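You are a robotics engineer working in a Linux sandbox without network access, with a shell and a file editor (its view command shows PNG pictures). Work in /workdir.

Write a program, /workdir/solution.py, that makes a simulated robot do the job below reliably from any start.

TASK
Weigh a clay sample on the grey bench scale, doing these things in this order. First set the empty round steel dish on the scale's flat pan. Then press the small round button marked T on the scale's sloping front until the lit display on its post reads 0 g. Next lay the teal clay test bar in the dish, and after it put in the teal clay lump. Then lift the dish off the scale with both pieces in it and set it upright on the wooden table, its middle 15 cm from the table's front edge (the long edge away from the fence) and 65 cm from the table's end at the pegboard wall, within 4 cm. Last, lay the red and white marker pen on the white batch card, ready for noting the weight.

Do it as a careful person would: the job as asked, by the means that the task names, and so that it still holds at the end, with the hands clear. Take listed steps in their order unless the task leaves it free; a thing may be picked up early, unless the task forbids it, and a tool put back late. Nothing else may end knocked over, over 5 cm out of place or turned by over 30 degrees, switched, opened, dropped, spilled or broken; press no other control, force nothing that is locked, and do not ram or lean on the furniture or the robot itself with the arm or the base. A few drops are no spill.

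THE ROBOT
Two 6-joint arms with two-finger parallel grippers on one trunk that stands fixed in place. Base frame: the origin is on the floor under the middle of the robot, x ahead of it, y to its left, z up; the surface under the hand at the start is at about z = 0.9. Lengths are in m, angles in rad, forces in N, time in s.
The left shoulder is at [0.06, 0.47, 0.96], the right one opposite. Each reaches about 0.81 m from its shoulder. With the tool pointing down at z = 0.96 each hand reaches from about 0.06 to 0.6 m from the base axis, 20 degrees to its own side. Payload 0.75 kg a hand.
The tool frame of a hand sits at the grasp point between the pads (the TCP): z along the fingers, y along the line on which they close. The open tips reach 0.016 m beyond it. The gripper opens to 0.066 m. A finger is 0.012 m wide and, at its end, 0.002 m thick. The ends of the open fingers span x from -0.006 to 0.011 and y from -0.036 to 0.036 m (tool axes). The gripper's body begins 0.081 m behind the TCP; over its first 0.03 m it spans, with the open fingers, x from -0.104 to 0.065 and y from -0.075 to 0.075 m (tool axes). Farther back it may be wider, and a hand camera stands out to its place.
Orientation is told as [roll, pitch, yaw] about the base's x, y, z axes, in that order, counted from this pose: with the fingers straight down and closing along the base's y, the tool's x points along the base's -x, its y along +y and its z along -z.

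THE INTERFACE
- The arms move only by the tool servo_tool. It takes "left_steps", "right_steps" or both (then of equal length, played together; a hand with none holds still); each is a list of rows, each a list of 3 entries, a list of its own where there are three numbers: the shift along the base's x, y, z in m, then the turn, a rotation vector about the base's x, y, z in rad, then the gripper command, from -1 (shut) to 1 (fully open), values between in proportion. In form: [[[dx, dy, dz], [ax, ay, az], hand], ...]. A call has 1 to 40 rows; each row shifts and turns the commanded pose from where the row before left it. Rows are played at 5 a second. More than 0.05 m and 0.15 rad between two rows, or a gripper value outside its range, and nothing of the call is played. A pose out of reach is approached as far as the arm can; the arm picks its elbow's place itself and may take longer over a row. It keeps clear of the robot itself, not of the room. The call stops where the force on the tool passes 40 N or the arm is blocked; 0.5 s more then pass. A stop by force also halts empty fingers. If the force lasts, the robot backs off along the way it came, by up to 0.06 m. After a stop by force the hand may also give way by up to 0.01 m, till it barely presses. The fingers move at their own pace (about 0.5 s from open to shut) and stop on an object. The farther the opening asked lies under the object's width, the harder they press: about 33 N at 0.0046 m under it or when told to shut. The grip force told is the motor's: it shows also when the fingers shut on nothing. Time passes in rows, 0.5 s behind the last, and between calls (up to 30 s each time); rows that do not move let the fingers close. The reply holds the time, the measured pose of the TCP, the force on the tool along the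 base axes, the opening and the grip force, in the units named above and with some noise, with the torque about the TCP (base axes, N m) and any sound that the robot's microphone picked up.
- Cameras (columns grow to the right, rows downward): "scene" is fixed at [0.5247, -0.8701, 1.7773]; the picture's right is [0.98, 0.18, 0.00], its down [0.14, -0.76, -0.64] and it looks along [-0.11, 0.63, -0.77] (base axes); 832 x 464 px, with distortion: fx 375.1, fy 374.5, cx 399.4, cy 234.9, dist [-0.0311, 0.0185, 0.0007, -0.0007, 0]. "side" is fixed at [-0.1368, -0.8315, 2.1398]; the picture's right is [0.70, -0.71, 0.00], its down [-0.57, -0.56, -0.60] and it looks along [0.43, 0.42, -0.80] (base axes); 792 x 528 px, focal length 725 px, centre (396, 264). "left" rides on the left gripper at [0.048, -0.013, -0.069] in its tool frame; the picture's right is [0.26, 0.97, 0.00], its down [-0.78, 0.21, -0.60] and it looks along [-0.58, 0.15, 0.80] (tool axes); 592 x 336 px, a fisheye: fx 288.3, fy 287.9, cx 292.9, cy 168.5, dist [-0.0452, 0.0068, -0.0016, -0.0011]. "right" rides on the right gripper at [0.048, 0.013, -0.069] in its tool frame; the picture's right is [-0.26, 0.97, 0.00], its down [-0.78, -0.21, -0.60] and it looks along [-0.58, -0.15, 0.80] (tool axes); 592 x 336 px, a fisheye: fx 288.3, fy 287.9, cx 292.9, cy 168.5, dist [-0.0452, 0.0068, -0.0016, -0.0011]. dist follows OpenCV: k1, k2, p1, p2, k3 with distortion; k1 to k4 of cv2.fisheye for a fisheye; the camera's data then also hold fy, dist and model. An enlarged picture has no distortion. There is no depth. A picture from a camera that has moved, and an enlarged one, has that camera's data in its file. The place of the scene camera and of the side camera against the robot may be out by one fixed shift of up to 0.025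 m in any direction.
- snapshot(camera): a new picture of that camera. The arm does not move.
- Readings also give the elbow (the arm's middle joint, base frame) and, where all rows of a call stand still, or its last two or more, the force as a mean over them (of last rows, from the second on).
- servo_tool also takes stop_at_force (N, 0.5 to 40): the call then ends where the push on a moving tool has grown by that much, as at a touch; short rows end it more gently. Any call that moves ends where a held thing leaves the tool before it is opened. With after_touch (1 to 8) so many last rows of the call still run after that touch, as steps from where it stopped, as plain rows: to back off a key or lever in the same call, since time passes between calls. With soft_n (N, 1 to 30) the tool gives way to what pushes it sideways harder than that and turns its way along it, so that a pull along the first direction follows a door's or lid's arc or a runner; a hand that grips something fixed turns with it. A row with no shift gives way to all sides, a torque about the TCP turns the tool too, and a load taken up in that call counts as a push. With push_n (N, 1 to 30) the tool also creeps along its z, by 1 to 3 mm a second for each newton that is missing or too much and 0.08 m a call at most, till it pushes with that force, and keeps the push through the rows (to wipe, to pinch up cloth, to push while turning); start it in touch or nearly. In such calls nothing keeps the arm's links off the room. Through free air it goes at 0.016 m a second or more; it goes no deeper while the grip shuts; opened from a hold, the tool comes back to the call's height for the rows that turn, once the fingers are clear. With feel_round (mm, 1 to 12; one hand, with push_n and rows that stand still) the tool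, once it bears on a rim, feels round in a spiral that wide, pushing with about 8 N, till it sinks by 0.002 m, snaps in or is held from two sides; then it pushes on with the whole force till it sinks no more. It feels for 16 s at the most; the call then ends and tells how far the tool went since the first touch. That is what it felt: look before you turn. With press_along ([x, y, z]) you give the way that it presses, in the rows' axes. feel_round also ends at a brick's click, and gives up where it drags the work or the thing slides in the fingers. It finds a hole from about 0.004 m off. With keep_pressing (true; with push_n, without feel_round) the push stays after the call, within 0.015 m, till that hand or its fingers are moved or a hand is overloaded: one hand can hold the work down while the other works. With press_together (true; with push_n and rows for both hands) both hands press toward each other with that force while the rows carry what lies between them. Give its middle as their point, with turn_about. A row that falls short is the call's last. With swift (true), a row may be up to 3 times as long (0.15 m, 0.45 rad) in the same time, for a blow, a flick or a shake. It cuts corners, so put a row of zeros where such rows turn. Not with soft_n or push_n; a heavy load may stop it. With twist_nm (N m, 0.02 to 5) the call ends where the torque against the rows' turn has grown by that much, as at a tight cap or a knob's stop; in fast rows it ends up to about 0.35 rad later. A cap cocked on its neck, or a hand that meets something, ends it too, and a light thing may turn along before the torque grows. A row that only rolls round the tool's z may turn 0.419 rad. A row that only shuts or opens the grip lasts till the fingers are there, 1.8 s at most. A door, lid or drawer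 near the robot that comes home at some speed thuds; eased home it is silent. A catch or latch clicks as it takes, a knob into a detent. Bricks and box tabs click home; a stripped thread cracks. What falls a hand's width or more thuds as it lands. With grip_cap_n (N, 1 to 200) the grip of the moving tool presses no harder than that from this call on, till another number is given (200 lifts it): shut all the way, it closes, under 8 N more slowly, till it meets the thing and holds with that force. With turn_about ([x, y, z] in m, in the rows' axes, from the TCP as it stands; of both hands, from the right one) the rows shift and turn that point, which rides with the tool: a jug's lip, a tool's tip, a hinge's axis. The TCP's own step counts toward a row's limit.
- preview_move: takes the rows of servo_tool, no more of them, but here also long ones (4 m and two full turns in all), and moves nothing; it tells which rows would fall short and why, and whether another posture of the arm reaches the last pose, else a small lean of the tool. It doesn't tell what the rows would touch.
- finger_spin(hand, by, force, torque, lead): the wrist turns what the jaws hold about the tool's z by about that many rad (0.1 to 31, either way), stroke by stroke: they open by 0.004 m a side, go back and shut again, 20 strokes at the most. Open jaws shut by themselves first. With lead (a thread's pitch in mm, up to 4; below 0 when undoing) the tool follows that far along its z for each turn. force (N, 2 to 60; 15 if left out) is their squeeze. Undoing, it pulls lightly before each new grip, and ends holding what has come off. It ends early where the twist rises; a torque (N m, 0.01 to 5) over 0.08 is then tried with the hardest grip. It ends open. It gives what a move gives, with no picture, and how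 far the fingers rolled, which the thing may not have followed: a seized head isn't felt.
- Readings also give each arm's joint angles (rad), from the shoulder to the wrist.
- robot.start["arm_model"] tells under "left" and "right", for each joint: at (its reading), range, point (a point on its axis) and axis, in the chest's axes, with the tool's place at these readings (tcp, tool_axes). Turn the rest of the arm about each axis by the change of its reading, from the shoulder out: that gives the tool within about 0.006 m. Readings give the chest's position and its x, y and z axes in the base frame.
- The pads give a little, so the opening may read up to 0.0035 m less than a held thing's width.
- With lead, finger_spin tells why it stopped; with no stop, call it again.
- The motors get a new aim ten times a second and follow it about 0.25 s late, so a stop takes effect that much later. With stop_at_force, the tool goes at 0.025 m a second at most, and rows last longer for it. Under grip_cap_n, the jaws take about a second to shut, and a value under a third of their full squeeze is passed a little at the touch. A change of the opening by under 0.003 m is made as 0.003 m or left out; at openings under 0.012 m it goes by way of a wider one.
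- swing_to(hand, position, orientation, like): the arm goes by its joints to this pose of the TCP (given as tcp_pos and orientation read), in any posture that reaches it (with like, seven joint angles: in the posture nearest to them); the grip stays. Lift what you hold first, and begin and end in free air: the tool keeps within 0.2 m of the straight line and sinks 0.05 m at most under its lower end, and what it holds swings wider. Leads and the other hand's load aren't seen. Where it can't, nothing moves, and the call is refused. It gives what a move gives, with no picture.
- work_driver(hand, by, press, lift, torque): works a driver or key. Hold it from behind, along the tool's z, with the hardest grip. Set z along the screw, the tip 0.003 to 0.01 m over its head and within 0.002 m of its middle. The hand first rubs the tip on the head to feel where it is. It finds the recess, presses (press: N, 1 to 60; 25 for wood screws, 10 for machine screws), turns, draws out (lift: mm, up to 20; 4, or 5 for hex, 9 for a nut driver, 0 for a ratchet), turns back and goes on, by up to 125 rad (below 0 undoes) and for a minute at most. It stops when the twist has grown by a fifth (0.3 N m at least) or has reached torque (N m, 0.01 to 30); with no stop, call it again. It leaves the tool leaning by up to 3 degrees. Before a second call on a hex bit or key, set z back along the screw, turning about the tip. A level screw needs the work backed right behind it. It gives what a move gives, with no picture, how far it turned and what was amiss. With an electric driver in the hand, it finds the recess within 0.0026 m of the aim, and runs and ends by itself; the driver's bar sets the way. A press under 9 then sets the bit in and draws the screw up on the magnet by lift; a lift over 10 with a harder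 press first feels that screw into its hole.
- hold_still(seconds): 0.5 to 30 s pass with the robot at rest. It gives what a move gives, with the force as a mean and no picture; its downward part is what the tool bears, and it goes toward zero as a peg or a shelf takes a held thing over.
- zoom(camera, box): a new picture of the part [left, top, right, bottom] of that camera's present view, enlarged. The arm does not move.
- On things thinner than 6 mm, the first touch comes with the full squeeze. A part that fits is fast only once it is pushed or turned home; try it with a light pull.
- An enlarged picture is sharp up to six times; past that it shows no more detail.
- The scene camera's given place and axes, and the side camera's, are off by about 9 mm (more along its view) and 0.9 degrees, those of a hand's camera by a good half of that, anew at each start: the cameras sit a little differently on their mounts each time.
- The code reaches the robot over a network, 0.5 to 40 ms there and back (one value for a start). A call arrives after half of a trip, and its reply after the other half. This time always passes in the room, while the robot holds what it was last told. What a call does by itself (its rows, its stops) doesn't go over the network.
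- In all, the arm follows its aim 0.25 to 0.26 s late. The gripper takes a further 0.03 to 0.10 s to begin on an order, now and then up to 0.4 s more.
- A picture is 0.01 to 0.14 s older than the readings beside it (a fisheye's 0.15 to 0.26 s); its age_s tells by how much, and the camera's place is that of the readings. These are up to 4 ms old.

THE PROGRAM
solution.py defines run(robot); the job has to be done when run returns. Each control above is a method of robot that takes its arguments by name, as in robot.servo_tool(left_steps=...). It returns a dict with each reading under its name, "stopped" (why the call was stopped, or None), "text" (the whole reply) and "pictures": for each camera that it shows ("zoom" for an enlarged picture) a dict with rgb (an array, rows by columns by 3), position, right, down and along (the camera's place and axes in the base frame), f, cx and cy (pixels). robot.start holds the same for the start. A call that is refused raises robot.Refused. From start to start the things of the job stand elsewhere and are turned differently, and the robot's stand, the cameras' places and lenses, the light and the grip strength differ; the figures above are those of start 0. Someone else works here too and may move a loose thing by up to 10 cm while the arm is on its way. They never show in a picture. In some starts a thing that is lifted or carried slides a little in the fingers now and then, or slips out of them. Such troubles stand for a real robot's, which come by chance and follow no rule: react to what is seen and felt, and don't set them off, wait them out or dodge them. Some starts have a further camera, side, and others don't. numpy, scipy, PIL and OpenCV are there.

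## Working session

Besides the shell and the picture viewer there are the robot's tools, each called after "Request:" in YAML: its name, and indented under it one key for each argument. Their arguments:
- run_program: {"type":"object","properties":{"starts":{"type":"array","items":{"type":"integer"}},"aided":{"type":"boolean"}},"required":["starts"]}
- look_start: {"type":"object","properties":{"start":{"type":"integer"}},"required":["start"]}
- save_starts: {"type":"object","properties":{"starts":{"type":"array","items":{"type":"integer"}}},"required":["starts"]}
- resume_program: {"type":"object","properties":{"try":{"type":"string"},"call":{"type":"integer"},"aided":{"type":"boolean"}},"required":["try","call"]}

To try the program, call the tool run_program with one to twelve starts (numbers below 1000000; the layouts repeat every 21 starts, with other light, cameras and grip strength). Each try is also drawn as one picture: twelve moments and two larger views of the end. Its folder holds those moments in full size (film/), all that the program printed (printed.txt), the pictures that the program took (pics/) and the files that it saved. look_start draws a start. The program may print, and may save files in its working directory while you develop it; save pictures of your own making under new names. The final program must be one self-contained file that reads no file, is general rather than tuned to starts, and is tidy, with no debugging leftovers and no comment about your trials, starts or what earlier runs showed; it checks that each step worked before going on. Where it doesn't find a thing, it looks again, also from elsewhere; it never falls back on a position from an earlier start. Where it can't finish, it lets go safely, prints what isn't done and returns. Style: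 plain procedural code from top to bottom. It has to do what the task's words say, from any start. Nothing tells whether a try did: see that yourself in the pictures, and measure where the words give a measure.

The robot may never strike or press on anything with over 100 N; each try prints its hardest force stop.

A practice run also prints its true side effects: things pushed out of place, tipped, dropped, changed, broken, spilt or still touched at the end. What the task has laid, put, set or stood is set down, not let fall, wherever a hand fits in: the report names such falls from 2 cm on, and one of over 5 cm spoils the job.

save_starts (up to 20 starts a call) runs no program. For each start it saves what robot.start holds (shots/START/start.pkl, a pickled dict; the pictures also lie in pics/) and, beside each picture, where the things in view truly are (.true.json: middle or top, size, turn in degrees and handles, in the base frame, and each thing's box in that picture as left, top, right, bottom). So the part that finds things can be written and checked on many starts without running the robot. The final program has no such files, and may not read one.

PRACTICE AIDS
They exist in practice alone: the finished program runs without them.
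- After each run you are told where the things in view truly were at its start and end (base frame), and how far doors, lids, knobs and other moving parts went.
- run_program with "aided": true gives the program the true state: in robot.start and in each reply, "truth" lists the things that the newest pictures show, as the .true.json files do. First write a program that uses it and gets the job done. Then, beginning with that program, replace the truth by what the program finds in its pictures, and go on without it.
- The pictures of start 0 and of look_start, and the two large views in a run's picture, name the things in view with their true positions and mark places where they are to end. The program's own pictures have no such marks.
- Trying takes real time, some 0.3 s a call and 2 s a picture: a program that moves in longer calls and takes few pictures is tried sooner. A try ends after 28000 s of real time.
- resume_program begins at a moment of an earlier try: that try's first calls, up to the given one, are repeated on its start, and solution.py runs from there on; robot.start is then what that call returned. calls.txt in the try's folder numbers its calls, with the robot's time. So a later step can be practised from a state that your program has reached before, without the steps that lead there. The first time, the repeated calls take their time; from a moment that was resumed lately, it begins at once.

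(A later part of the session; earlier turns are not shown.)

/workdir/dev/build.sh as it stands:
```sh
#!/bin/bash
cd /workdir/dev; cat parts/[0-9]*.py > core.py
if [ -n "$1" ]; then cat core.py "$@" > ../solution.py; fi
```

```bash
cd /workdir/dev; cat parts/85_act.py parts/90_job.py
```

```text
# ---------------------------------------------------------------- taking, carrying and setting down

BASE = {"bar": "dish", "lump": "dish", "pen": "card"}


def well_seen(world, name, pictures):
    """Whether one of the pictures has a free view of the place where a thing is noted."""
    place = world[name]
    marks = place + DISH_RIM * RING + DISH_HEIGHT * UP if name == "dish" else posed(place, corners(HALF_SIZE[name]))
    return any(in_sight(world, picture, marks).mean() > 0.7 for picture in pictures)


def has_moved(world, name):
    """Whether the fixed cameras show a thing at a new place, which is then noted."""
    before, pictures = world[name], fixed_pictures(world)
    if not find(world, name, pictures, before, 0.01) and find(world, name, pictures, before):
        if np.linalg.norm(world[name][:2] - before[:2]) > 0.015 and well_seen(world, name, pictures):
            return True
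    world[name] = world["last"][name] = before
    return False


def seen_shift(world, hand, name):
    """Looks at a thing again; gives its small shift (x, y, z, yaw, cant), or None if it is not there any more."""
    before, picture, shift = world[name], snapshot(world, hand), np.zeros(5)
    if not well_seen(world, name, [picture]):
        return None if has_moved(world, name) else shift
    if not find(world, name, [picture], before, 0.003):
        return None
    shift[:3] = world[name][:3] - before[:3]
    if name in ("bar", "pen"):
        shift[3] = (world[name][3] - before[3] + np.pi / 2) % np.pi - np.pi / 2
    return shift if np.linalg.norm(shift[:3]) < 0.012 and abs(shift[3]) < 0.2 else None


def lift(world, hand):
    tcp, axes = true_pose(world, hand)
    vertical(world, hand, tcp, axes, [0.015, 0.03, 0.045, RISE])
    settle(world, hand, raised(hand, tcp, axes, RISE), axes, 0.008, 2)


def take(world, hand, name, grip, origin):
    """Grips a thing, once a look from above has shown it still there; gives its pose, or None."""
    tcp, axes = grip_pose(grip, origin)
    open_fingers(world, hand, HANDLING[name]["take"])
    shift = seen_shift(world, hand, name) if travel(world, hand, raised(hand, tcp, axes, RISE), axes) else None
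    if shift is None or not reach(world, hand, *grip_pose(grip, origin + shift))[1]:
        return None
    tcp, axes = grip_pose(grip, origin + shift)
    blocked = (settle(world, hand, raised(hand, tcp, axes, 0.045), axes) or vertical(world, hand, tcp, axes, [0.03, 0.012])
               or settle(world, hand, tcp, axes, 0.0015, 3))
    if not blocked and np.linalg.norm(true_pose(world, hand)[0] - tcp) < 0.009:
        set_fingers(world, hand, 0.0, grip_cap_n=HANDLING[name]["squeeze"])
        if has_load(world, hand):
            return origin + shift
        set_fingers(world, hand, HANDLING[name]["take"], grip_cap_n=200)
    lift(world, hand)
    return None


def carry(world, hand, name, grip, target, find_targets):
    """Brings a held thing over a target, which follows what it is to lie on; gives that target, or None."""
    for _ in range(3):
        tcp, axes = grip_pose(grip, target)
        if not travel(world, hand, raised(hand, tcp, axes, RISE), axes, name == "dish"):
            return None
        if find_targets is None or name not in BASE or not has_moved(world, BASE[name]):
            return target
        targets, cost = find_targets(world)
        cost = cost + grip_costs(world, hand, {key: value[None] for key, value in grip.items()}, targets, "release")[:, 0]
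        if np.isinf(cost).all():
            return None
        target = targets[cost.argmin()]
    return None


def touch_down(world, hand, name):
    """Lowers a held thing till it rests."""
    for _ in range(6):
        before = true_pose(world, hand)[0]
        press_on(world, hand, -UP, HANDLING[name]["push"])
        if not has_load(world, hand) or np.linalg.norm(true_pose(world, hand)[0] - before) < 0.002:
            return


def set_down(world, hand, name, grip, target):
    """Lowers a held thing on its target; if it meets something on the way, it is lifted again."""
    tcp, axes = grip_pose(grip, target)
    if not settle(world, hand, raised(hand, tcp, axes, 0.04), axes):
        settle(world, hand, tcp + 0.012 * UP, axes, 0.003, 2)
        if has_load(world, hand):
            touch_down(world, hand, name)
            if true_pose(world, hand)[0][2] - tcp[2] < HANDLING[name]["slide"]:
                return True
    vertical(world, hand, tcp, axes, [RISE])
    return False


def let_go(world, hand, name):
    opening = max(world["reply"][hand + "_width"] + 0.01, HANDLING[name]["release"] * (name in ("dish", "pen")))
    set_fingers(world, hand, min(opening, OPEN), grip_cap_n=200)
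    world["load"][hand] = None


def move(name, find_targets, world):
    """One go at moving a thing to the best of its targets, or else back, with a look at where it has ended."""
    plan = choose_move(world, name, *with_hops(world, name, *find_targets(world)))
    if plan is None:
        world[name] = None
        world["fallen"].discard(name)
        return
    hand, grip, origin, target = plan
    park(world, other(hand))
    way = grip_pose(grip, origin)[1]
    origin = take(world, hand, name, grip, origin)
    if origin is None:
        world[name] = None
        world["failed"][name].append(way)
        return
    cargo = {thing: (world[thing][:3] - origin[:3]) @ about(2, origin[3]) for thing in with_contents(world, name)}
    world.update(dict.fromkeys(cargo))
    world["load"][hand] = grip["release"]
    lift(world, hand)
    is_down = False
    for place, find_places in ((target, find_targets), (origin, None)):
        if not is_down and has_load(world, hand):
            place = carry(world, hand, name, grip, place, find_places)
            is_down = place is not None and set_down(world, hand, name, grip, place)
    world["fallen"].discard(name)
    if not is_down and has_load(world, hand):
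        touch_down(world, hand, name)
    elif not is_down:
        print(f"The {name} has slipped out of the fingers.")
        world["fallen"].add(name)
        world["failed"][name].append(way)
    tcp, axes = true_pose(world, hand)
    for thing, place in cargo.items():
        x, y, z = tcp + axes @ grip["axes"].T @ (place - grip["tcp"])
        world["last"][thing] = np.array([x, y, min(z, TABLE_Z + PAN_TOP)])
    let_go(world, hand, name)
    lift(world, hand)
    check_round(world, hand, world["last"][name])


# ---------------------------------------------------------------- setting the scale to zero

def find_button(world, picture, guess):
    """The middle of the dark button on the scale's slope, near a guess; or None."""
    patch = plane_grid((-0.035, -0.035), (0.0355, 0.0355), 0.001, 0.0)
    grid = guess + patch @ (about(2, world["scale"][2]) @ about(1, -np.arcsin(BUTTON_AXIS[0]))).T
    radius, pixels = np.linalg.norm(patch, axis=-1), project(picture, grid)
    inside, around = (radius < 0.0085) * 1.0, ((radius > 0.0115) & (radius < 0.015)) * 1.0
    level = np.log(sample(picture["rgb"].astype(np.float32), pixels).mean(-1) + 10)
    score = cv2.filter2D(level, -1, around / around.sum() - inside / inside.sum())
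    score *= (radius < 0.02) & shrunk(sample(clear_of_robot(world, picture), pixels) > 0.5, 25)
    return grid[np.unravel_index(score.argmax(), score.shape)] if score.max() > 0.25 else None


def largest_outline(mask):
    contours, _ = cv2.findContours(mask.astype(np.uint8), cv2.RETR_EXTERNAL, cv2.CHAIN_APPROX_NONE)
    return max(contours, key=cv2.contourArea, default=np.zeros((1, 1, 2), np.int32))


def display_reads_zero(world, picture):
    """Whether the whole green window is in view and shows two signs, the first a ring with one tall hole."""
    step = 0.0005
    patch = plane_grid((-0.04, -0.075), (0.04, 0.075), step, 0.0)
    view = sample(picture["rgb"], project(picture, from_scale(world["scale"], DISPLAY - patch[..., ::-1])))
    left, top, width, height = cv2.boundingRect(largest_outline(shrunk(grown(chroma(view)[..., 1] < -1, 9), 9)))
    level = view[top:top + height, left:left + width].mean(-1)
    if width * step < 0.085:
        return False
    _, labels, stats, _ = cv2.connectedComponentsWithStats((level > 0.6 * level.max()).astype(np.uint8))
    signs = [k for k in np.argsort(stats[:, 0]) if k > 0 and stats[k, 3] * step > 0.012]
    if len(signs) != 2:
        return False
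    ring = labels == signs[0]
    hole = cv2.fillPoly(np.zeros(ring.shape, np.uint8), [largest_outline(ring)], 1) & ~ring
    wide, tall = stats[signs[0], 2:4]
    return bool(wide < 0.9 * tall and cv2.boundingRect(largest_outline(hole))[3] > 0.45 * tall)


def press_button(world, hand, axes, force):
    """Presses T with the shut fingertips, once the hand camera has shown it; tells whether it clicked."""
    guess, way = from_scale(world["scale"], BUTTON), axes[:, 2]
    open_fingers(world, hand, OPEN)
    if not travel(world, hand, guess - axes @ FINGER_TIP - 0.055 * way, axes):
        return False
    button = find_button(world, snapshot(world, hand), guess)
    if button is None:
        return False
    tcp = button - axes @ FINGER_TIP
    set_fingers(world, hand, 0.0)
    if not settle(world, hand, tcp - 0.025 * way, axes) and not settle(world, hand, tcp - 0.012 * way, axes, 0.0015):
        press_on(world, hand, way, force)
    clicked = "click" in str(world["reply"].get("heard"))
    settle(world, hand, tcp - 0.055 * way, axes, 0.008, 2)
    open_fingers(world, hand, OPEN)
    return clicked


def tare(world):
    """Presses T, each time a little harder and with the hand turned otherwise, till the display reads 0 g."""
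    facing = about(2, world["scale"][2])
    axes = tool_axes(world["scale"][2], np.arcsin(BUTTON_AXIS[0]), YAWS)
    tcp = from_scale(world["scale"], BUTTON - 0.03 * BUTTON_AXIS) - axes @ FINGER_TIP
    costs = {}
    for hand in SHOULDER:
        q, cost = posture_cost(world, hand, tcp, axes)
        costs[hand] = cost + 0.2 * np.abs(q[:, 5]) + gap_cost(arm_clearance(world, hand, q, hand_balls(OPEN)))
    hand = min(costs, key=lambda h: costs[h].min())
    park(world, other(hand))
    clicks = 0
    for roll, force, aside in zip(np.argsort(costs[hand])[::2], (4, 7, 10), (0.0, 0.3, -0.3)):
        clicks += press_button(world, hand, axes[roll], force)
        pictures = look_at(world, hand, from_scale(world["scale"], DISPLAY), unit(facing @ [1, aside, 0]), 0.22)
        world["tared"] = any(display_reads_zero(world, picture) for picture in pictures)
        if world["tared"]:
            return
    if clicks > 1:
        print("The display could not be read, but the T button has clicked.")
        world["tared"] = True


# ---------------------------------------------------------------- the job

def dish_on_pan(world):
    return bool(on_pan(world, world["dish"], 0.03 if world["tared"] else 0.0))


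def set_dish_on_pan(world):
    """Moves the dish, from hand to hand if need be, to a spot on the pan where it can be filled."""
    for _ in range(4):
        spots, costs = dish_spots(world)
        finish = pan_cost(world, spots, costs)
        to_go = dish_routes(costs, contents_cost(world), finish)
        if finish[0] < to_go[0, 0] + 3 and "dish" not in world["fallen"]:
            return
        move("dish", lambda _: dish_targets(spots, to_go), world)
        if not locate(world, "dish"):
            return


def bar_in_dish(world):
    ends = posed(world["bar"], corners(HALF_SIZE["bar"]))
    return (np.linalg.norm(ends[:, :2] - world["dish"][:2], axis=1) < DISH_RIM).all()


def dish_at_goal(world):
    return np.linalg.norm(world["dish"] - goal_place(world)) < 0.027


def pen_on_card(world):
    offset = (world["pen"][:3] - world["card"][:3]) @ about(2, world["card"][3])
    return (np.abs(offset[:2]) < HALF_SIZE["card"][:2] - 0.01).all()


def lump_in_dish(world):
    return in_dish(world, "lump")


def is_tared(world):
    return world["tared"]


def aim(words, thing, needs, is_met, work, goes=6):
    """A step of the job: the thing that it moves, the things whose places it needs, its check and its work."""
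    return dict(words=words, thing=thing, needs=needs, is_met=is_met, work=work, goes=goes)


DISH_ON_PAN = aim("set the dish on the pan", "dish", ["dish"], dish_on_pan, set_dish_on_pan)
ZERO = aim("set the display to 0 g", None, [], is_tared, tare, goes=1)
BAR = aim("lay the bar in the dish", "bar", ["dish", "bar"], bar_in_dish, partial(move, "bar", bar_targets))
LUMP = aim("put the lump in the dish", "lump", ["dish", "lump"], lump_in_dish, partial(move, "lump", lump_targets))
DISH_AT_GOAL = aim("set the dish on the table", "dish", ["dish"], dish_at_goal, partial(move, "dish", goal_targets), goes=8)
PEN = aim("lay the pen on the card", "pen", ["card", "pen"], pen_on_card, partial(move, "pen", pen_targets))
WEIGHING, CLEARING = [DISH_ON_PAN, ZERO, BAR, LUMP], [BAR, LUMP, DISH_AT_GOAL, PEN]


def open_aims(world, aims):
    """The aims from the first one on that is not met, or whose things are not to be found."""
    for k, step in enumerate(aims):
        if not all(locate(world, name) for name in step["needs"]):
            return aims[k:]
        if step["thing"] in world["fallen"] or not step["is_met"](world):
            return aims[k:]
    return []


def work_through(world, aims):
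    """Works on the first aim that is not met, till all are; gives the aims that it had to give up."""
    goes = {step["words"]: step["goes"] for step in aims}
    left = open_aims(world, aims)
    while left and goes[left[0]["words"]] and all(world[name] is not None for name in left[0]["needs"]):
        step = left[0]
        goes[step["words"]] -= 1
        for name in step["needs"]:
            confirm(world, name)
        if open_aims(world, aims)[:1] == [step] and all(world[name] is not None for name in step["needs"]):
            step["work"](world)
        left = open_aims(world, aims)
    return left


def look_again(world):
    """With the hands clear, forgets the place of whatever the fixed cameras do not show there."""
    park(world, SHOULDER)
    pictures = fixed_pictures(world)
    for name in ("dish", "pen", "card"):
        find(world, name, pictures, world[name], 0.01)


def do_job(world):
    """Gives the aims that are not met."""
    if not look_round(world):
        return WEIGHING + CLEARING[2:]
    left = work_through(world, WEIGHING)
    if left:
        return left + CLEARING[2:]
    left = work_through(world, CLEARING)
    if left:
        return left
    look_again(world)
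    return work_through(world, CLEARING)


def run(robot):
    world = dict(dict.fromkeys(THINGS), robot=robot, reply=robot.start, calibration=np.zeros(len(CALIBRATION_SPREAD)),
                 opening=dict.fromkeys(SHOULDER, OPEN), load=dict.fromkeys(SHOULDER), last={}, wood={}, fallen=set(),
                 failed={name: [] for name in THINGS}, clutter=UNSEEN_CLUTTER, tared=False)
    left = do_job(world)
    park(world, SHOULDER)
    print("Not done: " + "; ".join(step["words"] for step in left) + "." if left else "The job is done.")
```

```bash
cd /workdir/dev; cp -r parts parts_v4; ./build.sh rec.py; grep -n NO_SIDE rec.py; python -c "import ast;ast.parse(open('/workdir/solution.py').read())"; python -m pyflakes core.py 2>&1 | head; cat nt.sh
```

```text
7:NO_SIDE=True
10:        if NO_SIDE: robot.start['pictures'].pop('side',None)
python3.13: No module named pyflakes
#!/bin/bash
# nt.sh run from to : short notes
sed -e 's/stopped in row \([0-9]*\) (\([a-z]*\) hand): the force on the tool passed its limit at \([0-9]*\) N (the readings are from after the stop); the commanded pose is now the measured one/F\3@\1/' -e 's/; the commanded pose is now the measured one//' -e 's/ TRUE.*//' -e 's/ \+/ /g' -e 's/ deg \[[^]]*\]//' /workdir/runs/$1/notes.txt | awk -v a=${2:-0} -v b=${3:-9999} '$1>=a && $1<=b {$2=""; print}' | cut -c1-150 | grep -v "${4:-settle.*None\|set_fingers.*force 0\.[0-9]\|travel.*True\|press_on.*None\|has_moved.*False}"
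```

Request:
run_program:
  starts: [226,10,3,17,214,221]
  aided: true

```text
start 226: the program ran to its end; ended at 641 s after 310 calls; force stops 0; side effects: none; picture: runs/025_start226/film.png
truly, at the start (base frame, m): steel parts dish middle [0.761, 0.229, 0.921], turned 98.0 degrees; bench scale pan top [0.61, -0.041, 1.005], turned -90.0 degrees; bench scale tare button middle [0.446, -0.101, 0.964], slid to -0.0 (shut 0.0, open 0.002); clay test bar middle [0.641, -0.386, 0.912], turned -163.0 degrees; clay lump middle [0.428, -0.275, 0.909], turned 13.0 degrees; side table top [0.685, 0.13, 0.9], turned -90.0 degrees; marker pen middle [0.528, -0.473, 0.909], turned -77.0 degrees; batch card middle [0.795, -0.373, 0.901], turned -174.0 degrees; bench scale middle [0.59, -0.041, 1.11], turned -90.0 degrees
truly, at the end (base frame, m): steel parts dish middle [0.473, 0.281, 0.921], turned 83.0 degrees; bench scale pan top [0.61, -0.041, 1.005], turned -90.0 degrees; bench scale tare button middle [0.446, -0.101, 0.964], slid to -0.0 (shut 0.0, open 0.002); clay test bar middle [0.469, 0.285, 0.926], turned -166.0 degrees; clay lump middle [0.47, 0.244, 0.923], turned 61.0 degrees; side table top [0.685, 0.13, 0.9], turned -90.0 degrees; marker pen middle [0.775, -0.373, 0.911], turned 8.0 degrees; batch card middle [0.789, -0.373, 0.901], turned -173.0 degrees
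truly, parts that move: bench scale tare button slides from 0 (shut) to 2 (open) mm: -0 at the start, -0 to 2 on the way, -0 at the end
The job is done.

start 10: the program ran to its end; ended at 634 s after 300 calls; force stops 0; side effects: none; picture: runs/025_start10/film.png
truly, at the start (base frame, m): steel parts dish middle [0.719, 0.363, 0.921], turned 167.0 degrees; bench scale pan top [0.568, -0.01, 1.005], turned -90.0 degrees; bench scale tare button middle [0.404, -0.07, 0.964], slid to -0.0 (shut 0.0, open 0.002); clay test bar middle [0.565, -0.288, 0.912], turned -14.0 degrees; clay lump middle [0.46, -0.226, 0.909], turned 57.0 degrees; side table top [0.585, 0.13, 0.9], turned -90.0 degrees; marker pen middle [0.556, -0.416, 0.909], turned -69.0 degrees; batch card middle [0.711, -0.318, 0.901], turned 104.0 degrees; bench scale middle [0.548, -0.01, 1.11], turned -90.0 degrees
truly, at the end (base frame, m): steel parts dish middle [0.369, 0.284, 0.921], turned -175.0 degrees; bench scale pan top [0.568, -0.01, 1.005], turned -90.0 degrees; bench scale tare button middle [0.404, -0.07, 0.964], slid to -0.0 (shut 0.0, open 0.002); clay test bar middle [0.373, 0.287, 0.926], turned 118.0 degrees; clay lump middle [0.342, 0.266, 0.923], turned 23.0 degrees; side table top [0.585, 0.13, 0.9], turned -90.0 degrees; marker pen middle [0.715, -0.318, 0.911], turned -15.0 degrees; batch card middle [0.711, -0.318, 0.901], turned 104.0 degrees
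truly, parts that move: bench scale tare button slides from 0 (shut) to 2 (open) mm: -0 at the start, -0 to 2 on the way, -0 at the end
The job is done.

start 3: the program ran to its end; ended at 592 s after 264 calls; force stops 0; side effects: none; picture: runs/025_start3/film.png
truly, at the start (base frame, m): steel parts dish middle [0.656, 0.272, 0.921], turned -168.0 degrees; bench scale pan top [0.51, -0.114, 1.005], turned -90.0 degrees; bench scale tare button middle [0.346, -0.174, 0.964], slid to -0.0 (shut 0.0, open 0.002); clay test bar middle [0.548, -0.368, 0.912], turned -95.0 degrees; clay lump middle [0.47, -0.329, 0.909], turned -86.0 degrees; marker pen middle [0.416, -0.495, 0.909], turned 144.0 degrees; batch card middle [0.74, -0.409, 0.901], turned 147.0 degrees; bench scale middle [0.49, -0.114, 1.11], turned -90.0 degrees
truly, at the end (base frame, m): steel parts dish middle [0.368, 0.28, 0.921], turned -131.0 degrees; bench scale pan top [0.51, -0.114, 1.005], turned -90.0 degrees; bench scale tare button middle [0.346, -0.174, 0.964], slid to -0.0 (shut 0.0, open 0.002); clay test bar middle [0.375, 0.288, 0.926], turned -45.0 degrees; clay lump middle [0.356, 0.25, 0.923], turned -111.0 degrees; side table top [0.585, 0.13, 0.9], turned -90.0 degrees; marker pen middle [0.738, -0.41, 0.91], turned 163.0 degrees; batch card middle [0.735, -0.411, 0.901], turned 148.0 degrees
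truly, parts that move: bench scale tare button slides from 0 (shut) to 2 (open) mm: -0 at the start, -0 to 2 on the way, -0 at the end
The job is done.

start 17: the program ran to its end; ended at 599 s after 289 calls; force stops 0; side effects: none; picture: runs/025_start17/film.png
truly, at the start (base frame, m): steel parts dish middle [0.755, 0.325, 0.921], turned -173.0 degrees; bench scale pan top [0.621, -0.06, 1.005], turned -90.0 degrees; bench scale tare button middle [0.457, -0.12, 0.964], slid to -0.0 (shut 0.0, open 0.002); clay test bar middle [0.581, -0.398, 0.912], turned -79.0 degrees; clay lump middle [0.543, -0.275, 0.909], turned -104.0 degrees; marker pen middle [0.7, -0.5, 0.909], turned -110.0 degrees; batch card middle [0.805, -0.32, 0.901], turned 128.0 degrees; bench scale middle [0.601, -0.06, 1.11], turned -90.0 degrees
truly, at the end (base frame, m): steel parts dish middle [0.425, 0.23, 0.921], turned 174.0 degrees; bench scale pan top [0.621, -0.06, 1.005], turned -90.0 degrees; bench scale tare button middle [0.457, -0.12, 0.964], slid to -0.0 (shut 0.0, open 0.002); clay test bar middle [0.432, 0.235, 0.926], turned -93.0 degrees; clay lump middle [0.395, 0.206, 0.923], turned -145.0 degrees; side table top [0.635, 0.08, 0.9], turned -90.0 degrees; marker pen middle [0.79, -0.309, 0.912], turned -173.0 degrees; batch card middle [0.806, -0.32, 0.901], turned 128.0 degrees
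truly, parts that move: bench scale tare button slides from 0 (shut) to 2 (open) mm: -0 at the start, -0 to 2 on the way, -0 at the end
The dish has slipped out of the fingers.
The job is done.

start 214: the program ran to its end; ended at 780 s after 395 calls; force stops 0; side effects: none; picture: runs/025_start214/film.png
truly, at the start (base frame, m): steel parts dish middle [0.734, 0.309, 0.921], turned 155.0 degrees; bench scale pan top [0.671, -0.06, 1.005], turned -90.0 degrees; bench scale tare button middle [0.507, -0.12, 0.964], slid to -0.0 (shut 0.0, open 0.002); clay test bar middle [0.668, -0.298, 0.912], turned 164.0 degrees; clay lump middle [0.525, -0.34, 0.909], turned 64.0 degrees; marker pen middle [0.59, -0.515, 0.909], turned 19.0 degrees; batch card middle [0.806, -0.381, 0.901], turned 27.0 degrees
truly, at the end (base frame, m): steel parts dish middle [0.423, 0.229, 0.921], turned 107.0 degrees; bench scale pan top [0.671, -0.06, 1.005], turned -90.0 degrees; bench scale tare button middle [0.507, -0.12, 0.964], slid to -0.0 (shut 0.0, open 0.002); clay test bar middle [0.412, 0.242, 0.926], turned -148.0 degrees; clay lump middle [0.437, 0.195, 0.923], turned 49.0 degrees; side table top [0.635, 0.08, 0.9], turned -90.0 degrees; marker pen middle [0.786, -0.377, 0.911], turned 12.0 degrees; batch card middle [0.801, -0.379, 0.901], turned 27.0 degrees
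truly, parts that move: bench scale tare button slides from 0 (shut) to 2 (open) mm: -0 at the start, -0 to 2 on the way, -0 at the end
The bar has slipped out of the fingers.
The job is done.

start 221: the program ran to its end; ended at 630 s after 298 calls; force stops 0; side effects: none; picture: runs/025_start221/film.png
truly, at the start (base frame, m): steel parts dish middle [0.64, 0.155, 0.921], turned 30.0 degrees; bench scale pan top [0.56, -0.124, 1.005], turned -90.0 degrees; bench scale tare button middle [0.396, -0.184, 0.964], slid to -0.0 (shut 0.0, open 0.002); clay test bar middle [0.561, -0.367, 0.912], turned 158.0 degrees; clay lump middle [0.334, -0.329, 0.909], turned 32.0 degrees; marker pen middle [0.69, -0.429, 0.909], turned -101.0 degrees; batch card middle [0.819, -0.416, 0.901], turned 122.0 degrees; bench scale middle [0.54, -0.124, 1.11], turned -90.0 degrees
truly, at the end (base frame, m): steel parts dish middle [0.424, 0.227, 0.921], turned 41.0 degrees; bench scale pan top [0.56, -0.124, 1.005], turned -90.0 degrees; bench scale tare button middle [0.396, -0.184, 0.964], slid to -0.0 (shut 0.0, open 0.002); clay test bar middle [0.413, 0.233, 0.926], turned -115.0 degrees; clay lump middle [0.44, 0.196, 0.923], turned 109.0 degrees; side table top [0.635, 0.08, 0.9], turned -90.0 degrees; marker pen middle [0.808, -0.407, 0.912], turned -179.0 degrees; batch card middle [0.822, -0.416, 0.901], turned 122.0 degrees
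truly, parts that move: bench scale tare button slides from 0 (shut) to 2 (open) mm: -0 at the start, -0 to 2 on the way, -0 at the end
The job is done.
```

```bash
cd /workdir/dev; ./nt.sh 025_start17 60 400 | cut -c1-140 | head -70
```

```text
60  find (from 60) bar [ 0.588 -0.3904 0.9125 1.7696] err mm [7. 7.6] yaw 0
63  find (from 63) lump [ 0.5491 -0.2687 0.909 1.4661] err mm [6.1 6.3] yaw 8
63  look_round (from 0) scale [ 0.622 -0.0512 0.0122] front 0.2750000000000002 end 0.8820000000000013 clutter [[ 0.961 0.676 0.08 0.085 ]
67  find (from 67) dish [0.7574 0.3346 0.9 ] err mm [2.4 9.6]
67  choose_move (from 67) dish left tilt 47 roll 1 tcp [-0.0026 0.0684 0.0289] stretch 0.547/0.577 from [0.7574 0.3346 0.9 0.7854 0. ] to [ 
75  find (from 75) dish [0.755 0.3258 0.9 ] err mm [-0. 0.8]
79  set_fingers (from 78) 0.000 -> 0.0051 force 29.1
92  set_down (from 84) True z over -0.0046
99  find (from 99) dish [ 0.5842 -0.025 1.005 ] err mm [3.2 4. ]
103  find_button (from 103) [ 0.4595 -0.1182 0.967 ]
104  set_fingers (from 103) 0.000 -> 0.0000 force 21.4
113  !! heard click
120  display_reads_zero (from 120) True
123  find (from 123) dish [ 0.5862 -0.0235 1.005 ] err mm [5.2 5.5]
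126  find (from 126) bar [ 0.5883 -0.39 0.9125 1.7696] err mm [7.3 8. ] yaw 0
126  choose_move (from 126) bar right tilt 43 roll 1 tcp [-0.0322 -0. 0.0116] stretch 0.579/0.586 from [ 0.5883 -0.39 0.9125 1.7696 0. ] to 
130  find (from 130) bar [ 0.5909 -0.3912 0.9125 1.7822] err mm [9.9 6.8] yaw 1
135  set_fingers (from 134) 0.000 -> 0.0297 force 12.9
142  find (from 142) dish [ 0.5837 -0.0211 1.005 ] err mm [2.7 7.9]
147  set_down (from 142) True z over 0.0001
154  find (from 154) dish [ 0.5933 -0.024 1.005 ] err mm [6.3 8. ]
154  find (from 154) bar [ 0.5976 -0.03 1.031 0.9098] err mm [5.6 8. ] yaw 4
157  find (from 157) dish [ 0.5921 -0.0253 1.005 ] err mm [5.1 6.7]
157  find (from 157) bar [ 0.6047 -0.0232 1.031 0.8481] err mm [12.7 14.8] yaw 1
160  find (from 160) lump [ 0.5497 -0.2693 0.909 1.4661] err mm [6.7 5.7] yaw 8
160  choose_move (from 160) lump right tilt 43 roll 1 tcp [-0.0072 -0. 0.0061] stretch 0.489/0.585 from [ 0.5497 -0.2693 0.909 1.4661 0. ] t
164  find (from 164) lump [ 0.5507 -0.269 0.909 1.5708] err mm [7.7 6. ] yaw 14
168  set_fingers (from 167) 0.000 -> 0.0354 force 13.8
177  find (from 177) dish [ 0.5883 -0.025 1.005 ] err mm [1.3 7. ]
181  set_down (from 177) True z over -0.0093
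188  find (from 188) dish [ 0.5926 -0.0136 1.005 ] err mm [6.6 5.4]
188  find (from 188) bar [ 0.6038 -0.019 1.031 1.2566] err mm [5.8 7. ] yaw -1
188  find (from 188) lump [ 0.5582 -0.0133 1.0275 0.9425] err mm [6.2 5.7] yaw 14
191  find (from 191) dish [ 0.5922 -0.0136 1.005 ] err mm [6.2 5.4]
191  find (from 191) bar [ 0.6068 -0.0179 1.031 1.2086] err mm [8.8 8.1] yaw -4
191  find (from 191) lump [ 0.5584 -0.0131 1.0275 0.8901] err mm [6.4 5.9] yaw 11
191  choose_move (from 191) dish left tilt 47 roll 1 tcp [-0.0026 0.0684 0.0289] stretch 0.576/0.331 from [ 0.5922 -0.0136 1.005 0. 0. ] to 
198  find (from 198) dish [ 0.5877 -0.0101 1.005 ] err mm [1.7 8.9]
202  set_fingers (from 201) 0.000 -> 0.0057 force 29.4
205  STOPPED stopped in row 5 (left hand): the held thing left the tool
206  set_fingers (from 205) 0.000 -> 0.0000 force 22.6
206  travel (from 204) False off mm [ 174.1 -178.1 126.7] force [-5.9 4.7 -4.8]
213  find (from 213) dish [0.5799 0.0393 1.005 ] err mm [2.9 5.3]
213  find (from 213) bar [0.5874 0.0404 1.031 1.2773] err mm [0.4 4.4] yaw -2
213  find (from 213) lump [0.5477 0.0204 1.0275 1.2566] err mm [3.7 3.4] yaw 50
216  find (from 216) dish [0.5811 0.0393 1.005 ] err mm [4.1 5.3]
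216  find (from 216) bar [0.5884 0.0404 1.031 1.2998] err mm [1.4 4.4] yaw -1
216  find (from 216) lump [0.5484 0.0202 1.0275 1.2566] err mm [4.4 3.2] yaw 50
216  choose_move (from 216) dish left tilt 40 roll 1 tcp [-0.0036 0.069 0.03 ] stretch 0.571/0.329 from [0.5811 0.0393 1.005 0.5236 0. ] to 
222  find (from 222) dish [0.5774 0.0429 1.005 ] err mm [0.4 8.9]
229  set_fingers (from 228) 0.000 -> 0.0032 force 29.0
238  set_down (from 234) True z over -0.0017
245  find (from 245) dish [0.427 0.2328 0.9 ] err mm [2. 2.8]
245  find (from 245) bar [0.4332 0.2375 0.926 1.5728] err mm [1.2 2.5] yaw 3
245  find (from 245) lump [0.3962 0.2092 0.9225 0.8378] err mm [1.2 3.2] yaw 13
249  find (from 249) card [ 0.8141 -0.3089 0.901 2.2422] err mm [ 9.1 11.1] yaw 0
252  find (from 252) pen [ 0.7114 -0.4912 0.909 4.3723] err mm [11.4 8.8] yaw 1
252  choose_move (from 252) pen right tilt 43 roll 0 tcp [-0.0478 0. 0.0102] stretch 0.585/0.581 from [ 0.7114 -0.4912 0.9123 7.5139 -0.2967
258  find (from 258) pen [ 0.7108 -0.4931 0.909 4.3723] err mm [10.8 6.9] yaw 1
265  set_fingers (from 264) 0.000 -> 0.0181 force 22.3
271  find (from 271) card [ 0.8131 -0.3112 0.901 2.2403] err mm [8.1 8.8] yaw 0
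279  set_down (from 271) True z over 0.0020
286  find (from 286) pen [ 0.8012 -0.2985 0.909 3.2771] err mm [11.2 10.5] yaw 1
286  find (from 286) card [ 0.8161 -0.3093 0.901 2.2422] err mm [10.1 10.7] yaw 0
289  find (from 289) dish [0.4244 0.2295 0.9 ] err mm [-0.6 -0.5]
289  find (from 289) pen [ 0.7971 -0.3004 0.909 3.2771] err mm [7.1 8.6] yaw 1
289  find (from 289) card [ 0.8141 -0.3107 0.901 2.2386] err mm [8.1 9.3] yaw 0
```

```bash
cd /workdir/dev; ./nt.sh 025_start214 60 400 | cut -c1-140 | head -90
```

```text
60  find (from 60) bar [ 0.6746 -0.3 0.9125 2.8945] err mm [ 6.6 -2. ] yaw 2
63  find (from 63) lump [ 0.5338 -0.341 0.909 1.2566] err mm [ 8.8 -1. ] yaw 8
63  look_round (from 0) scale [ 0.68 -0.0622 -0.0115] front 0.2810000000000002 end 0.8730000000000012 clutter [[ 0.939 -0.509 0.0559 0.085 ]
67  find (from 67) dish [0.7471 0.3067 0.9 ] err mm [13.1 -2.3]
67  choose_move (from 67) dish left tilt 33 roll 0 tcp [0.004 0.0694 0.0309] stretch 0.566/0.503 from [0.7471 0.3067 0.9 1.8326 0. ] to [ 0.
73  find (from 73) dish [0.7396 0.2967 0.9 ] err mm [ 5.6 -12.3]
82  set_fingers (from 81) 0.000 -> 0.0025 force 26.5
91  set_down (from 87) True z over -0.0017
98  find (from 98) dish [ 0.3718 -0.0927 0.9 ] err mm [ 9.8 -4.7]
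98  choose_move (from 98) dish right tilt 33 roll 1 tcp [-0.004 0.0694 0.0309] stretch 0.366/0.565 from [ 0.3718 -0.0927 0.9 2.0944 0. ] to 
105  find (from 105) dish [ 0.3728 -0.0898 0.9 ] err mm [10.8 -1.8]
110  set_fingers (from 109) 0.000 -> 0.0046 force 26.1
119  set_down (from 115) True z over -0.0051
126  find (from 126) dish [ 0.6402 -0.1319 1.005 ] err mm [ 9.2 -1.9]
130  find_button (from 130) [ 0.5143 -0.1213 0.966 ]
131  set_fingers (from 130) 0.000 -> 0.0000 force 20.5
135  !! heard click
142  display_reads_zero (from 142) True
145  find (from 145) dish [ 0.6402 -0.1323 1.005 ] err mm [ 9.2 -2.3]
148  find (from 148) bar [ 0.6755 -0.3001 0.9125 2.9101] err mm [ 7.5 -2.1] yaw 3
148  choose_move (from 148) bar right tilt 27 roll 0 tcp [0.0002 0. 0.0094] stretch 0.563/0.532 from [ 0.6755 -0.3001 0.9144 6.0517 0.1571] 
154  find (from 154) bar None
154  find (from 154) bar None
161  set_fingers (from 160) 0.000 -> 0.0312 force 15.1
167  find (from 167) dish [ 0.6372 -0.1325 1.005 ] err mm [ 6.2 -2.5]
175  set_down (from 167) True z over 0.0007
182  find (from 182) bar [ 0.6423 -0.4104 0.9125 2.5901] err mm [ 6.3 -0.4] yaw -2
185  find (from 185) dish [ 0.6402 -0.1318 1.005 ] err mm [ 9.2 -1.8]
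188  find (from 188) bar [ 0.6419 -0.4105 0.9125 2.5814] err mm [ 5.9 -0.5] yaw -2
188  choose_move (from 188) bar right tilt 43 roll 0 tcp [-0.0158 0. 0.0157] stretch 0.488/0.579 from [ 0.6419 -0.4105 0.9125 5.723 0. ] to 
194  find (from 194) bar None
194  find (from 194) bar None
199  set_fingers (from 198) 0.000 -> 0.0298 force 15.3
202  STOPPED stopped in row 8 (right hand): the held thing left the tool
203  set_fingers (from 202) 0.000 -> 0.0000 force 19.4
203  travel (from 201) False off mm [ 31.9 -156.5 -33.1] force [-1.5 0. 0.5]
209  find (from 209) bar [ 0.5842 -0.316 0.9125 2.6951] err mm [ 5.2 -0. ] yaw -3
212  find (from 212) dish [ 0.6403 -0.1325 1.005 ] err mm [ 9.3 -2.5]
215  find (from 215) bar [ 0.5867 -0.3175 0.9125 2.7348] err mm [ 7.7 -1.5] yaw -0
215  find (from 215) lump [ 0.5298 -0.3425 0.909 1.309 ] err mm [ 7.8 -0.5] yaw 8
215  choose_move (from 215) bar right tilt 43 roll 1 tcp [-0.0202 -0. 0.0116] stretch 0.434/0.573 from [ 0.5867 -0.3175 0.9144 5.8764 0.1571
220  find (from 220) bar [ 0.5861 -0.3175 0.9125 2.7659] err mm [ 7.1 -1.5] yaw 1
225  set_fingers (from 224) 0.000 -> 0.0310 force 15.6
232  find (from 232) dish [ 0.6328 -0.1355 1.005 ] err mm [ 1.8 -5.5]
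238  set_down (from 232) True z over 0.0007
245  find (from 245) dish [ 0.6403 -0.1325 1.005 ] err mm [ 9.3 -2.5]
245  find (from 245) bar [ 0.643 -0.1214 1.031 0.3139] err mm [11. -1.4] yaw 1
248  find (from 248) dish [ 0.6403 -0.1325 1.005 ] err mm [ 9.3 -2.5]
248  find (from 248) bar [ 0.6434 -0.1204 1.031 0.345 ] err mm [11.4 -0.4] yaw 3
251  find (from 251) lump [ 0.5294 -0.3424 0.909 1.3614] err mm [ 7.4 -0.4] yaw 11
251  choose_move (from 251) lump right tilt 43 roll 0 tcp [-0.0028 0. 0.0102] stretch 0.453/0.569 from [ 0.5294 -0.3424 0.909 1.3614 0. ] to
257  find (from 257) lump None
257  find (from 257) lump None
262  set_fingers (from 261) 0.000 -> 0.0344 force 15.7
268  find (from 268) dish None
268  find (from 268) dish None
274  set_down (from 268) True z over -0.0186
281  find (from 281) dish [ 0.6451 -0.1335 1.005 ] err mm [10.1 1.5]
281  find (from 281) bar [ 0.6428 -0.1163 1.031 0.072 ] err mm [ 9.8 -1.3] yaw 1
281  find (from 281) lump [ 0.6378 -0.1726 1.0275 0.4712] err mm [ 7.8 -1.6] yaw 10
284  find (from 284) dish [ 0.644 -0.1373 1.005 ] err mm [ 9. -2.3]
284  find (from 284) bar [ 0.6488 -0.1167 1.031 0.0653] err mm [15.8 -1.7] yaw 1
284  find (from 284) lump [ 0.6368 -0.1709 1.0275 0.2094] err mm [6.8 0.1] yaw -5
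284  choose_move (from 284) dish right tilt 40 roll 1 tcp [-0.0036 0.069 0.03 ] stretch 0.576/0.488 from [ 0.644 -0.1373 1.005 1.8326 0. ] t
290  find (from 290) dish None
290  find (from 290) dish None
298  set_fingers (from 297) 0.000 -> 0.0036 force 26.4
308  set_down (from 303) True z over -0.0009
315  find (from 315) dish [0.3735 0.0894 0.9 ] err mm [10.5 -0.6]
315  find (from 315) bar [0.3672 0.1048 0.926 0.2693] err mm [10.2 -0.2] yaw 0
315  find (from 315) lump [0.3765 0.0528 0.9225 0.6807] err mm [ 9.5 -0.2] yaw 8
319  find (from 319) dish [0.3751 0.0847 0.9 ] err mm [12.1 -5.3]
319  find (from 319) bar [0.3667 0.1008 0.926 0.2642] err mm [ 9.7 -4.2] yaw 0
319  find (from 319) lump [0.3776 0.0477 0.9225 0.7854] err mm [10.6 -5.3] yaw 14
319  choose_move (from 319) dish left tilt 19 roll 0 tcp [0.003 0.0698 0.0316] stretch 0.412/0.368 from [0.3751 0.0847 0.9 0.2618 0. ] to [0
326  find (from 326) dish [0.3714 0.0805 0.9 ] err mm [ 8.4 -9.5]
333  set_fingers (from 332) 0.000 -> 0.0025 force 26.1
345  set_down (from 337) True z over 0.0015
352  find (from 352) dish [0.4344 0.2242 0.9 ] err mm [11.4 -4.8]
352  find (from 352) bar [0.4239 0.2377 0.926 0.5544] err mm [11.9 -4.3] yaw -0
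352  find (from 352) lump [0.4478 0.1901 0.9225 1.1519] err mm [10.8 -4.9] yaw 17
356  find (from 356) card [ 0.8133 -0.3836 0.901 0.458 ] err mm [ 7.3 -2.6] yaw -1
359  find (from 359) pen [ 0.5949 -0.5161 0.909 0.3162] err mm [ 4.9 -1.1] yaw -1
359  choose_move (from 359) pen right tilt 43 roll 0 tcp [-0.0328 0. 0.0102] stretch 0.401/0.579 from [ 0.5949 -0.5161 0.909 0.3162 0. ] to 
365  find (from 365) pen None
365  find (from 365) pen None
372  set_fingers (from 371) 0.000 -> 0.0156 force 26.4
377  find (from 377) card None
377  find (from 377) card None
385  set_down (from 377) True z over -0.0004
```

```bash
cd /workdir/dev; cat > lint.py <<'EOF'
import ast,sys,re,collections
src=open(sys.argv[1]).read(); tree=ast.parse(src)
loads=collections.Counter(n.id for n in ast.walk(tree) if isinstance(n,ast.Name) and isinstance(n.ctx,ast.Load))
top=set()
for n in tree.body:
    if isinstance(n,ast.FunctionDef): top.add(n.name)
    elif isinstance(n,ast.Assign):
        for t in n.targets:
            for m in ast.walk(t):
                if isinstance(m,ast.Name): top.add(m.id)
    elif isinstance(n,(ast.Import,ast.ImportFrom)):
        for a in n.names: top.add((a.asname or a.name).split('.')[0])
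print('unused top:',[t for t in top if not loads[t] and t!='run'])
import builtins
for f in [n for n in tree.body if isinstance(n,ast.FunctionDef)]:
    st={m.id for m in ast.walk(f) if isinstance(m,ast.Name) and isinstance(m.ctx,ast.Store)}
    args={a.arg for m in ast.walk(f) if isinstance(m,ast.arguments) for a in m.args+([m.vararg] if m.vararg else [])+([m.kwarg] if m.kwarg else [])}
    inner={m.name for m in ast.walk(f) if isinstance(m,ast.FunctionDef)}|{m.name for m in ast.walk(f) if isinstance(m,ast.ExceptHandler)}
    ld={m.id for m in ast.walk(f) if isinstance(m,ast.Name) and isinstance(m.ctx,ast.Load)}
    un=[x for x in (st|args)-ld if x!='_']
    und=[x for x in ld-st-args-top-inner if not hasattr(builtins,x)]
    sh=[x for x in (st|args)&top]
    if un or und or sh: print(f.name,'unused',un,'undefined',und,'shadows',sh)
for i,l in enumerate(src.split('\n'),1):
    if len(l)>120: print('long',i,len(l),l.strip()[:50])
    if l!=l.rstrip(): print('trailing',i)
for m in re.finditer(r'\n{4,}',src): print('blank lines at',src[:m.start()].count('\n')+1)
print('lambdas',[n.lineno for n in ast.walk(tree) if isinstance(n,ast.Lambda)])
EOF
./build.sh; python lint.py core.py
```

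```text
unused top: []
table_wood unused [] undefined [] shadows ['reach']
find_clutter unused ['count'] undefined [] shadows ['other']
transfer_cost unused [] undefined [] shadows ['take']
choose_move unused [] undefined [] shadows ['take']
long 682 130 for rise, inward in [(0.04, 0), (0.08, 0.02), (0.1
long 751 122 teal = (warm < -0.2) & (warm > -0.7) & (purple < -
long 857 122 score = sum(cv2.filter2D(2 * colours[colour] - kno
long 908 121 sharp = [p for p in sharp if in_sight(world, p, po
long 910 125 found = [(overlap, pose) for pose, overlap, share 
long 978 125 other = shrunk(grown(colours["foreign"] > 0.6, 5),
long 983 126 return [(*grid[int(row), int(column), :2], min(0.0
long 1109 129 balls = {hand: hand_balls(world["reply"][hand + "_
long 1416 126 table = pose_grid(world["front"] + np.arange(0.09,
long 1642 123 blocked = (settle(world, hand, raised(hand, tcp, a
long 1662 122 cost = cost + grip_costs(world, hand, {key: value[
long 1867 124 DISH_AT_GOAL = aim("set the dish on the table", "d
blank lines at 275
lambdas [321, 322, 326, 374, 948, 1184, 1803, 1831, 473, 911, 946, 907]
```

View /workdir/runs/025_start17/film.png

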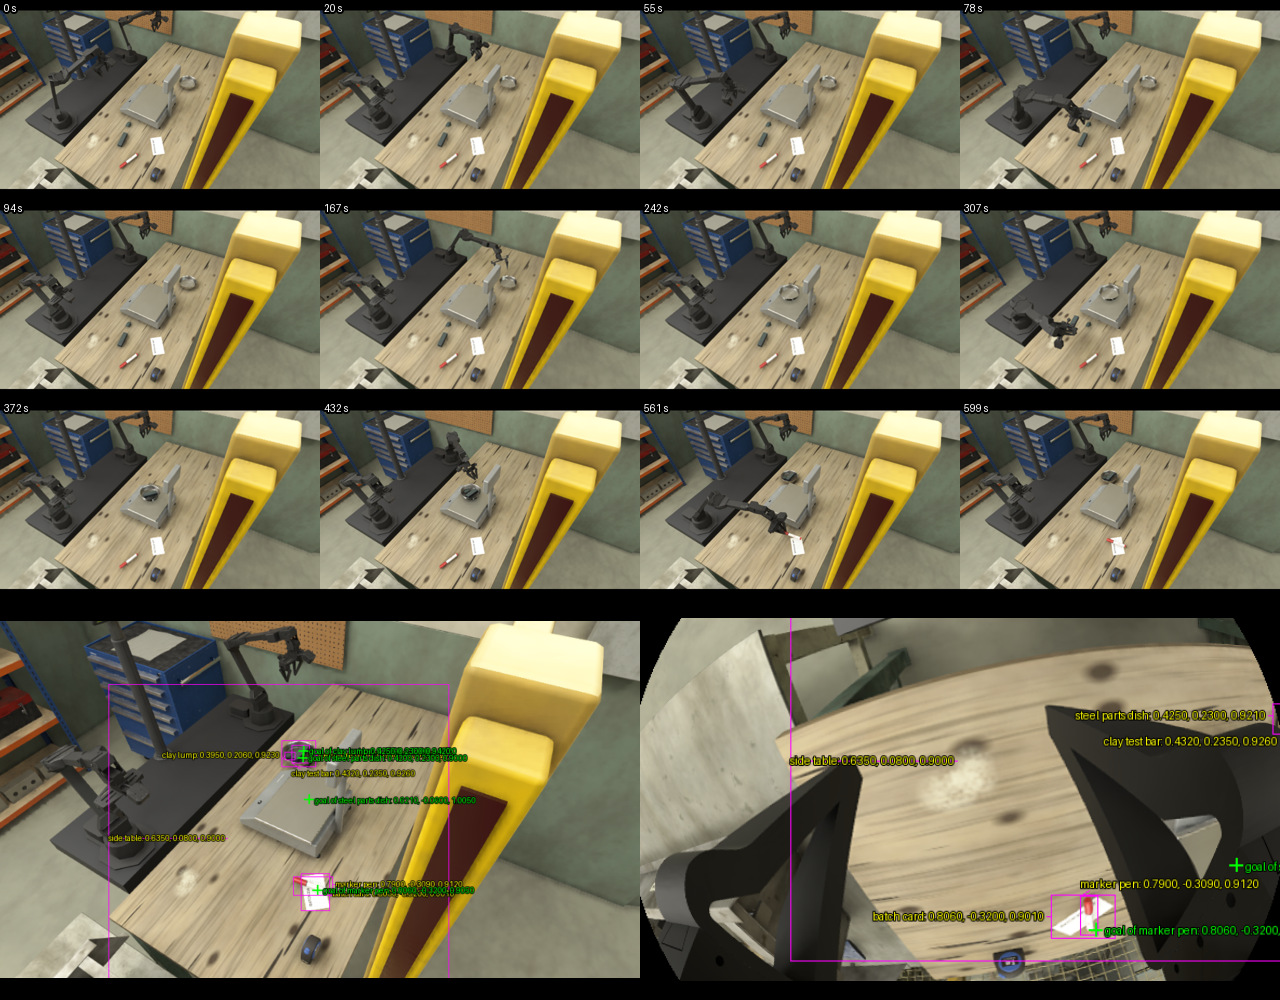

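```bash
cd /workdir/dev; cat > t70.py <<'EOF'
import glob,re,numpy as np,sys
for d in sorted(glob.glob('/workdir/runs/02[1-9]_*')+glob.glob('/workdir/runs/03*')):
    try: L=open(d+'/notes.txt').read().split('\n')
    except: continue
    t={}
    for l in L:
        m=re.search(r'find \(from \d+\) (pen|card) .*TRUE \[(.*?)\] yaw (\S+)',l)
        if m: t[m[1]]=(np.array([float(x) for x in m[2].split(',')]),float(m[3]))
    if len(t)==2:
        a=np.radians(t['card'][1]); o=t['pen'][0]-t['card'][0]
        print(d[-14:], 'along %.0f across %.0f  turn %.0f'%(1e3*(o[0]*np.cos(a)+o[1]*np.sin(a)),1e3*(-o[0]*np.sin(a)+o[1]*np.cos(a)),(t['pen'][1]-t['card'][1]+90)%180-90))
EOF
python t70.py; ls /workdir/runs/025_start17 | head -20; cat ed.py
```

```text
uns/021_start0 along 50 across 9  turn -83
uns/021_start1 along -16 across 2  turn -13
ns/021_start10 along -3 across -2  turn 60
ns/021_start14 along -2 across -2  turn 46
ns/021_start17 along 16 across 8  turn 59
uns/021_start2 along 2 across -2  turn -15
uns/021_start3 along -4 across -3  turn 16
uns/021_start4 along -37 across -0  turn -16
uns/021_start5 along 80 across -152  turn -60
uns/021_start6 along 1 across -8  turn -75
uns/021_start7 along 73 across 199  turn 41
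uns/021_start9 along -2 across 3  turn 0
s/022_start214 along -13 across 9  turn -15
s/022_start215 along -0 across -8  turn -77
s/022_start217 along 12 across -3  turn 44
s/022_start218 along 2 across -3  turn -15
s/022_start221 along 16 across 9  turn 60
s/022_start225 along -296 across -52  turn -70
s/022_start228 along 0 across 4  turn -73
s/022_start229 along -1 across -5  turn 15
s/022_start230 along -3 across 1  turn -45
ns/024_start10 along -58 across 174  turn 7
ns/024_start13 along -15 across 6  turn -45
s/024_start222 along 1 across 18  turn -90
s/024_start223 along -16 across 4  turn -46
s/024_start225 along 2 across -3  turn 0
s/024_start226 along 276 across 72  turn -83
24_start900000 along 0 across -2  turn 31
24_start900002 along 32 across -10  turn -89
24_start900003 along 0 across -5  turn -74
24_start900005 along -0 across -2  turn -16
24_start900013 along 18 across 0  turn 0
24_start900019 along -15 across 2  turn -13
ns/025_start10 along -1 across -4  turn 61
ns/025_start17 along 19 across 6  turn 59
s/025_start214 along -12 across 9  turn -15
s/025_start221 along 15 across 7  turn 59
s/025_start226 along 14 across -2  turn 1
uns/025_start3 along -2 across -2  turn 15
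calls.txt
film
film.png
log.pkl
notes.txt
pics
printed.txt
solution.py
worlds.pkl
def sub(f,a,b,n=1):
    s=open('/workdir/dev/parts/'+f).read(); assert s.count(a)>=1,(f,a); 
    if n==1: assert s.count(a)==1,(f,a,s.count(a))
    open('/workdir/dev/parts/'+f,'w').write(s.replace(a,b))
def cut(f,a,b,new=''):
    s=open('/workdir/dev/parts/'+f).read(); i=s.index(a); j=s.index(b,i) if b else len(s)
    open('/workdir/dev/parts/'+f,'w').write(s[:i]+new+s[j:])
```

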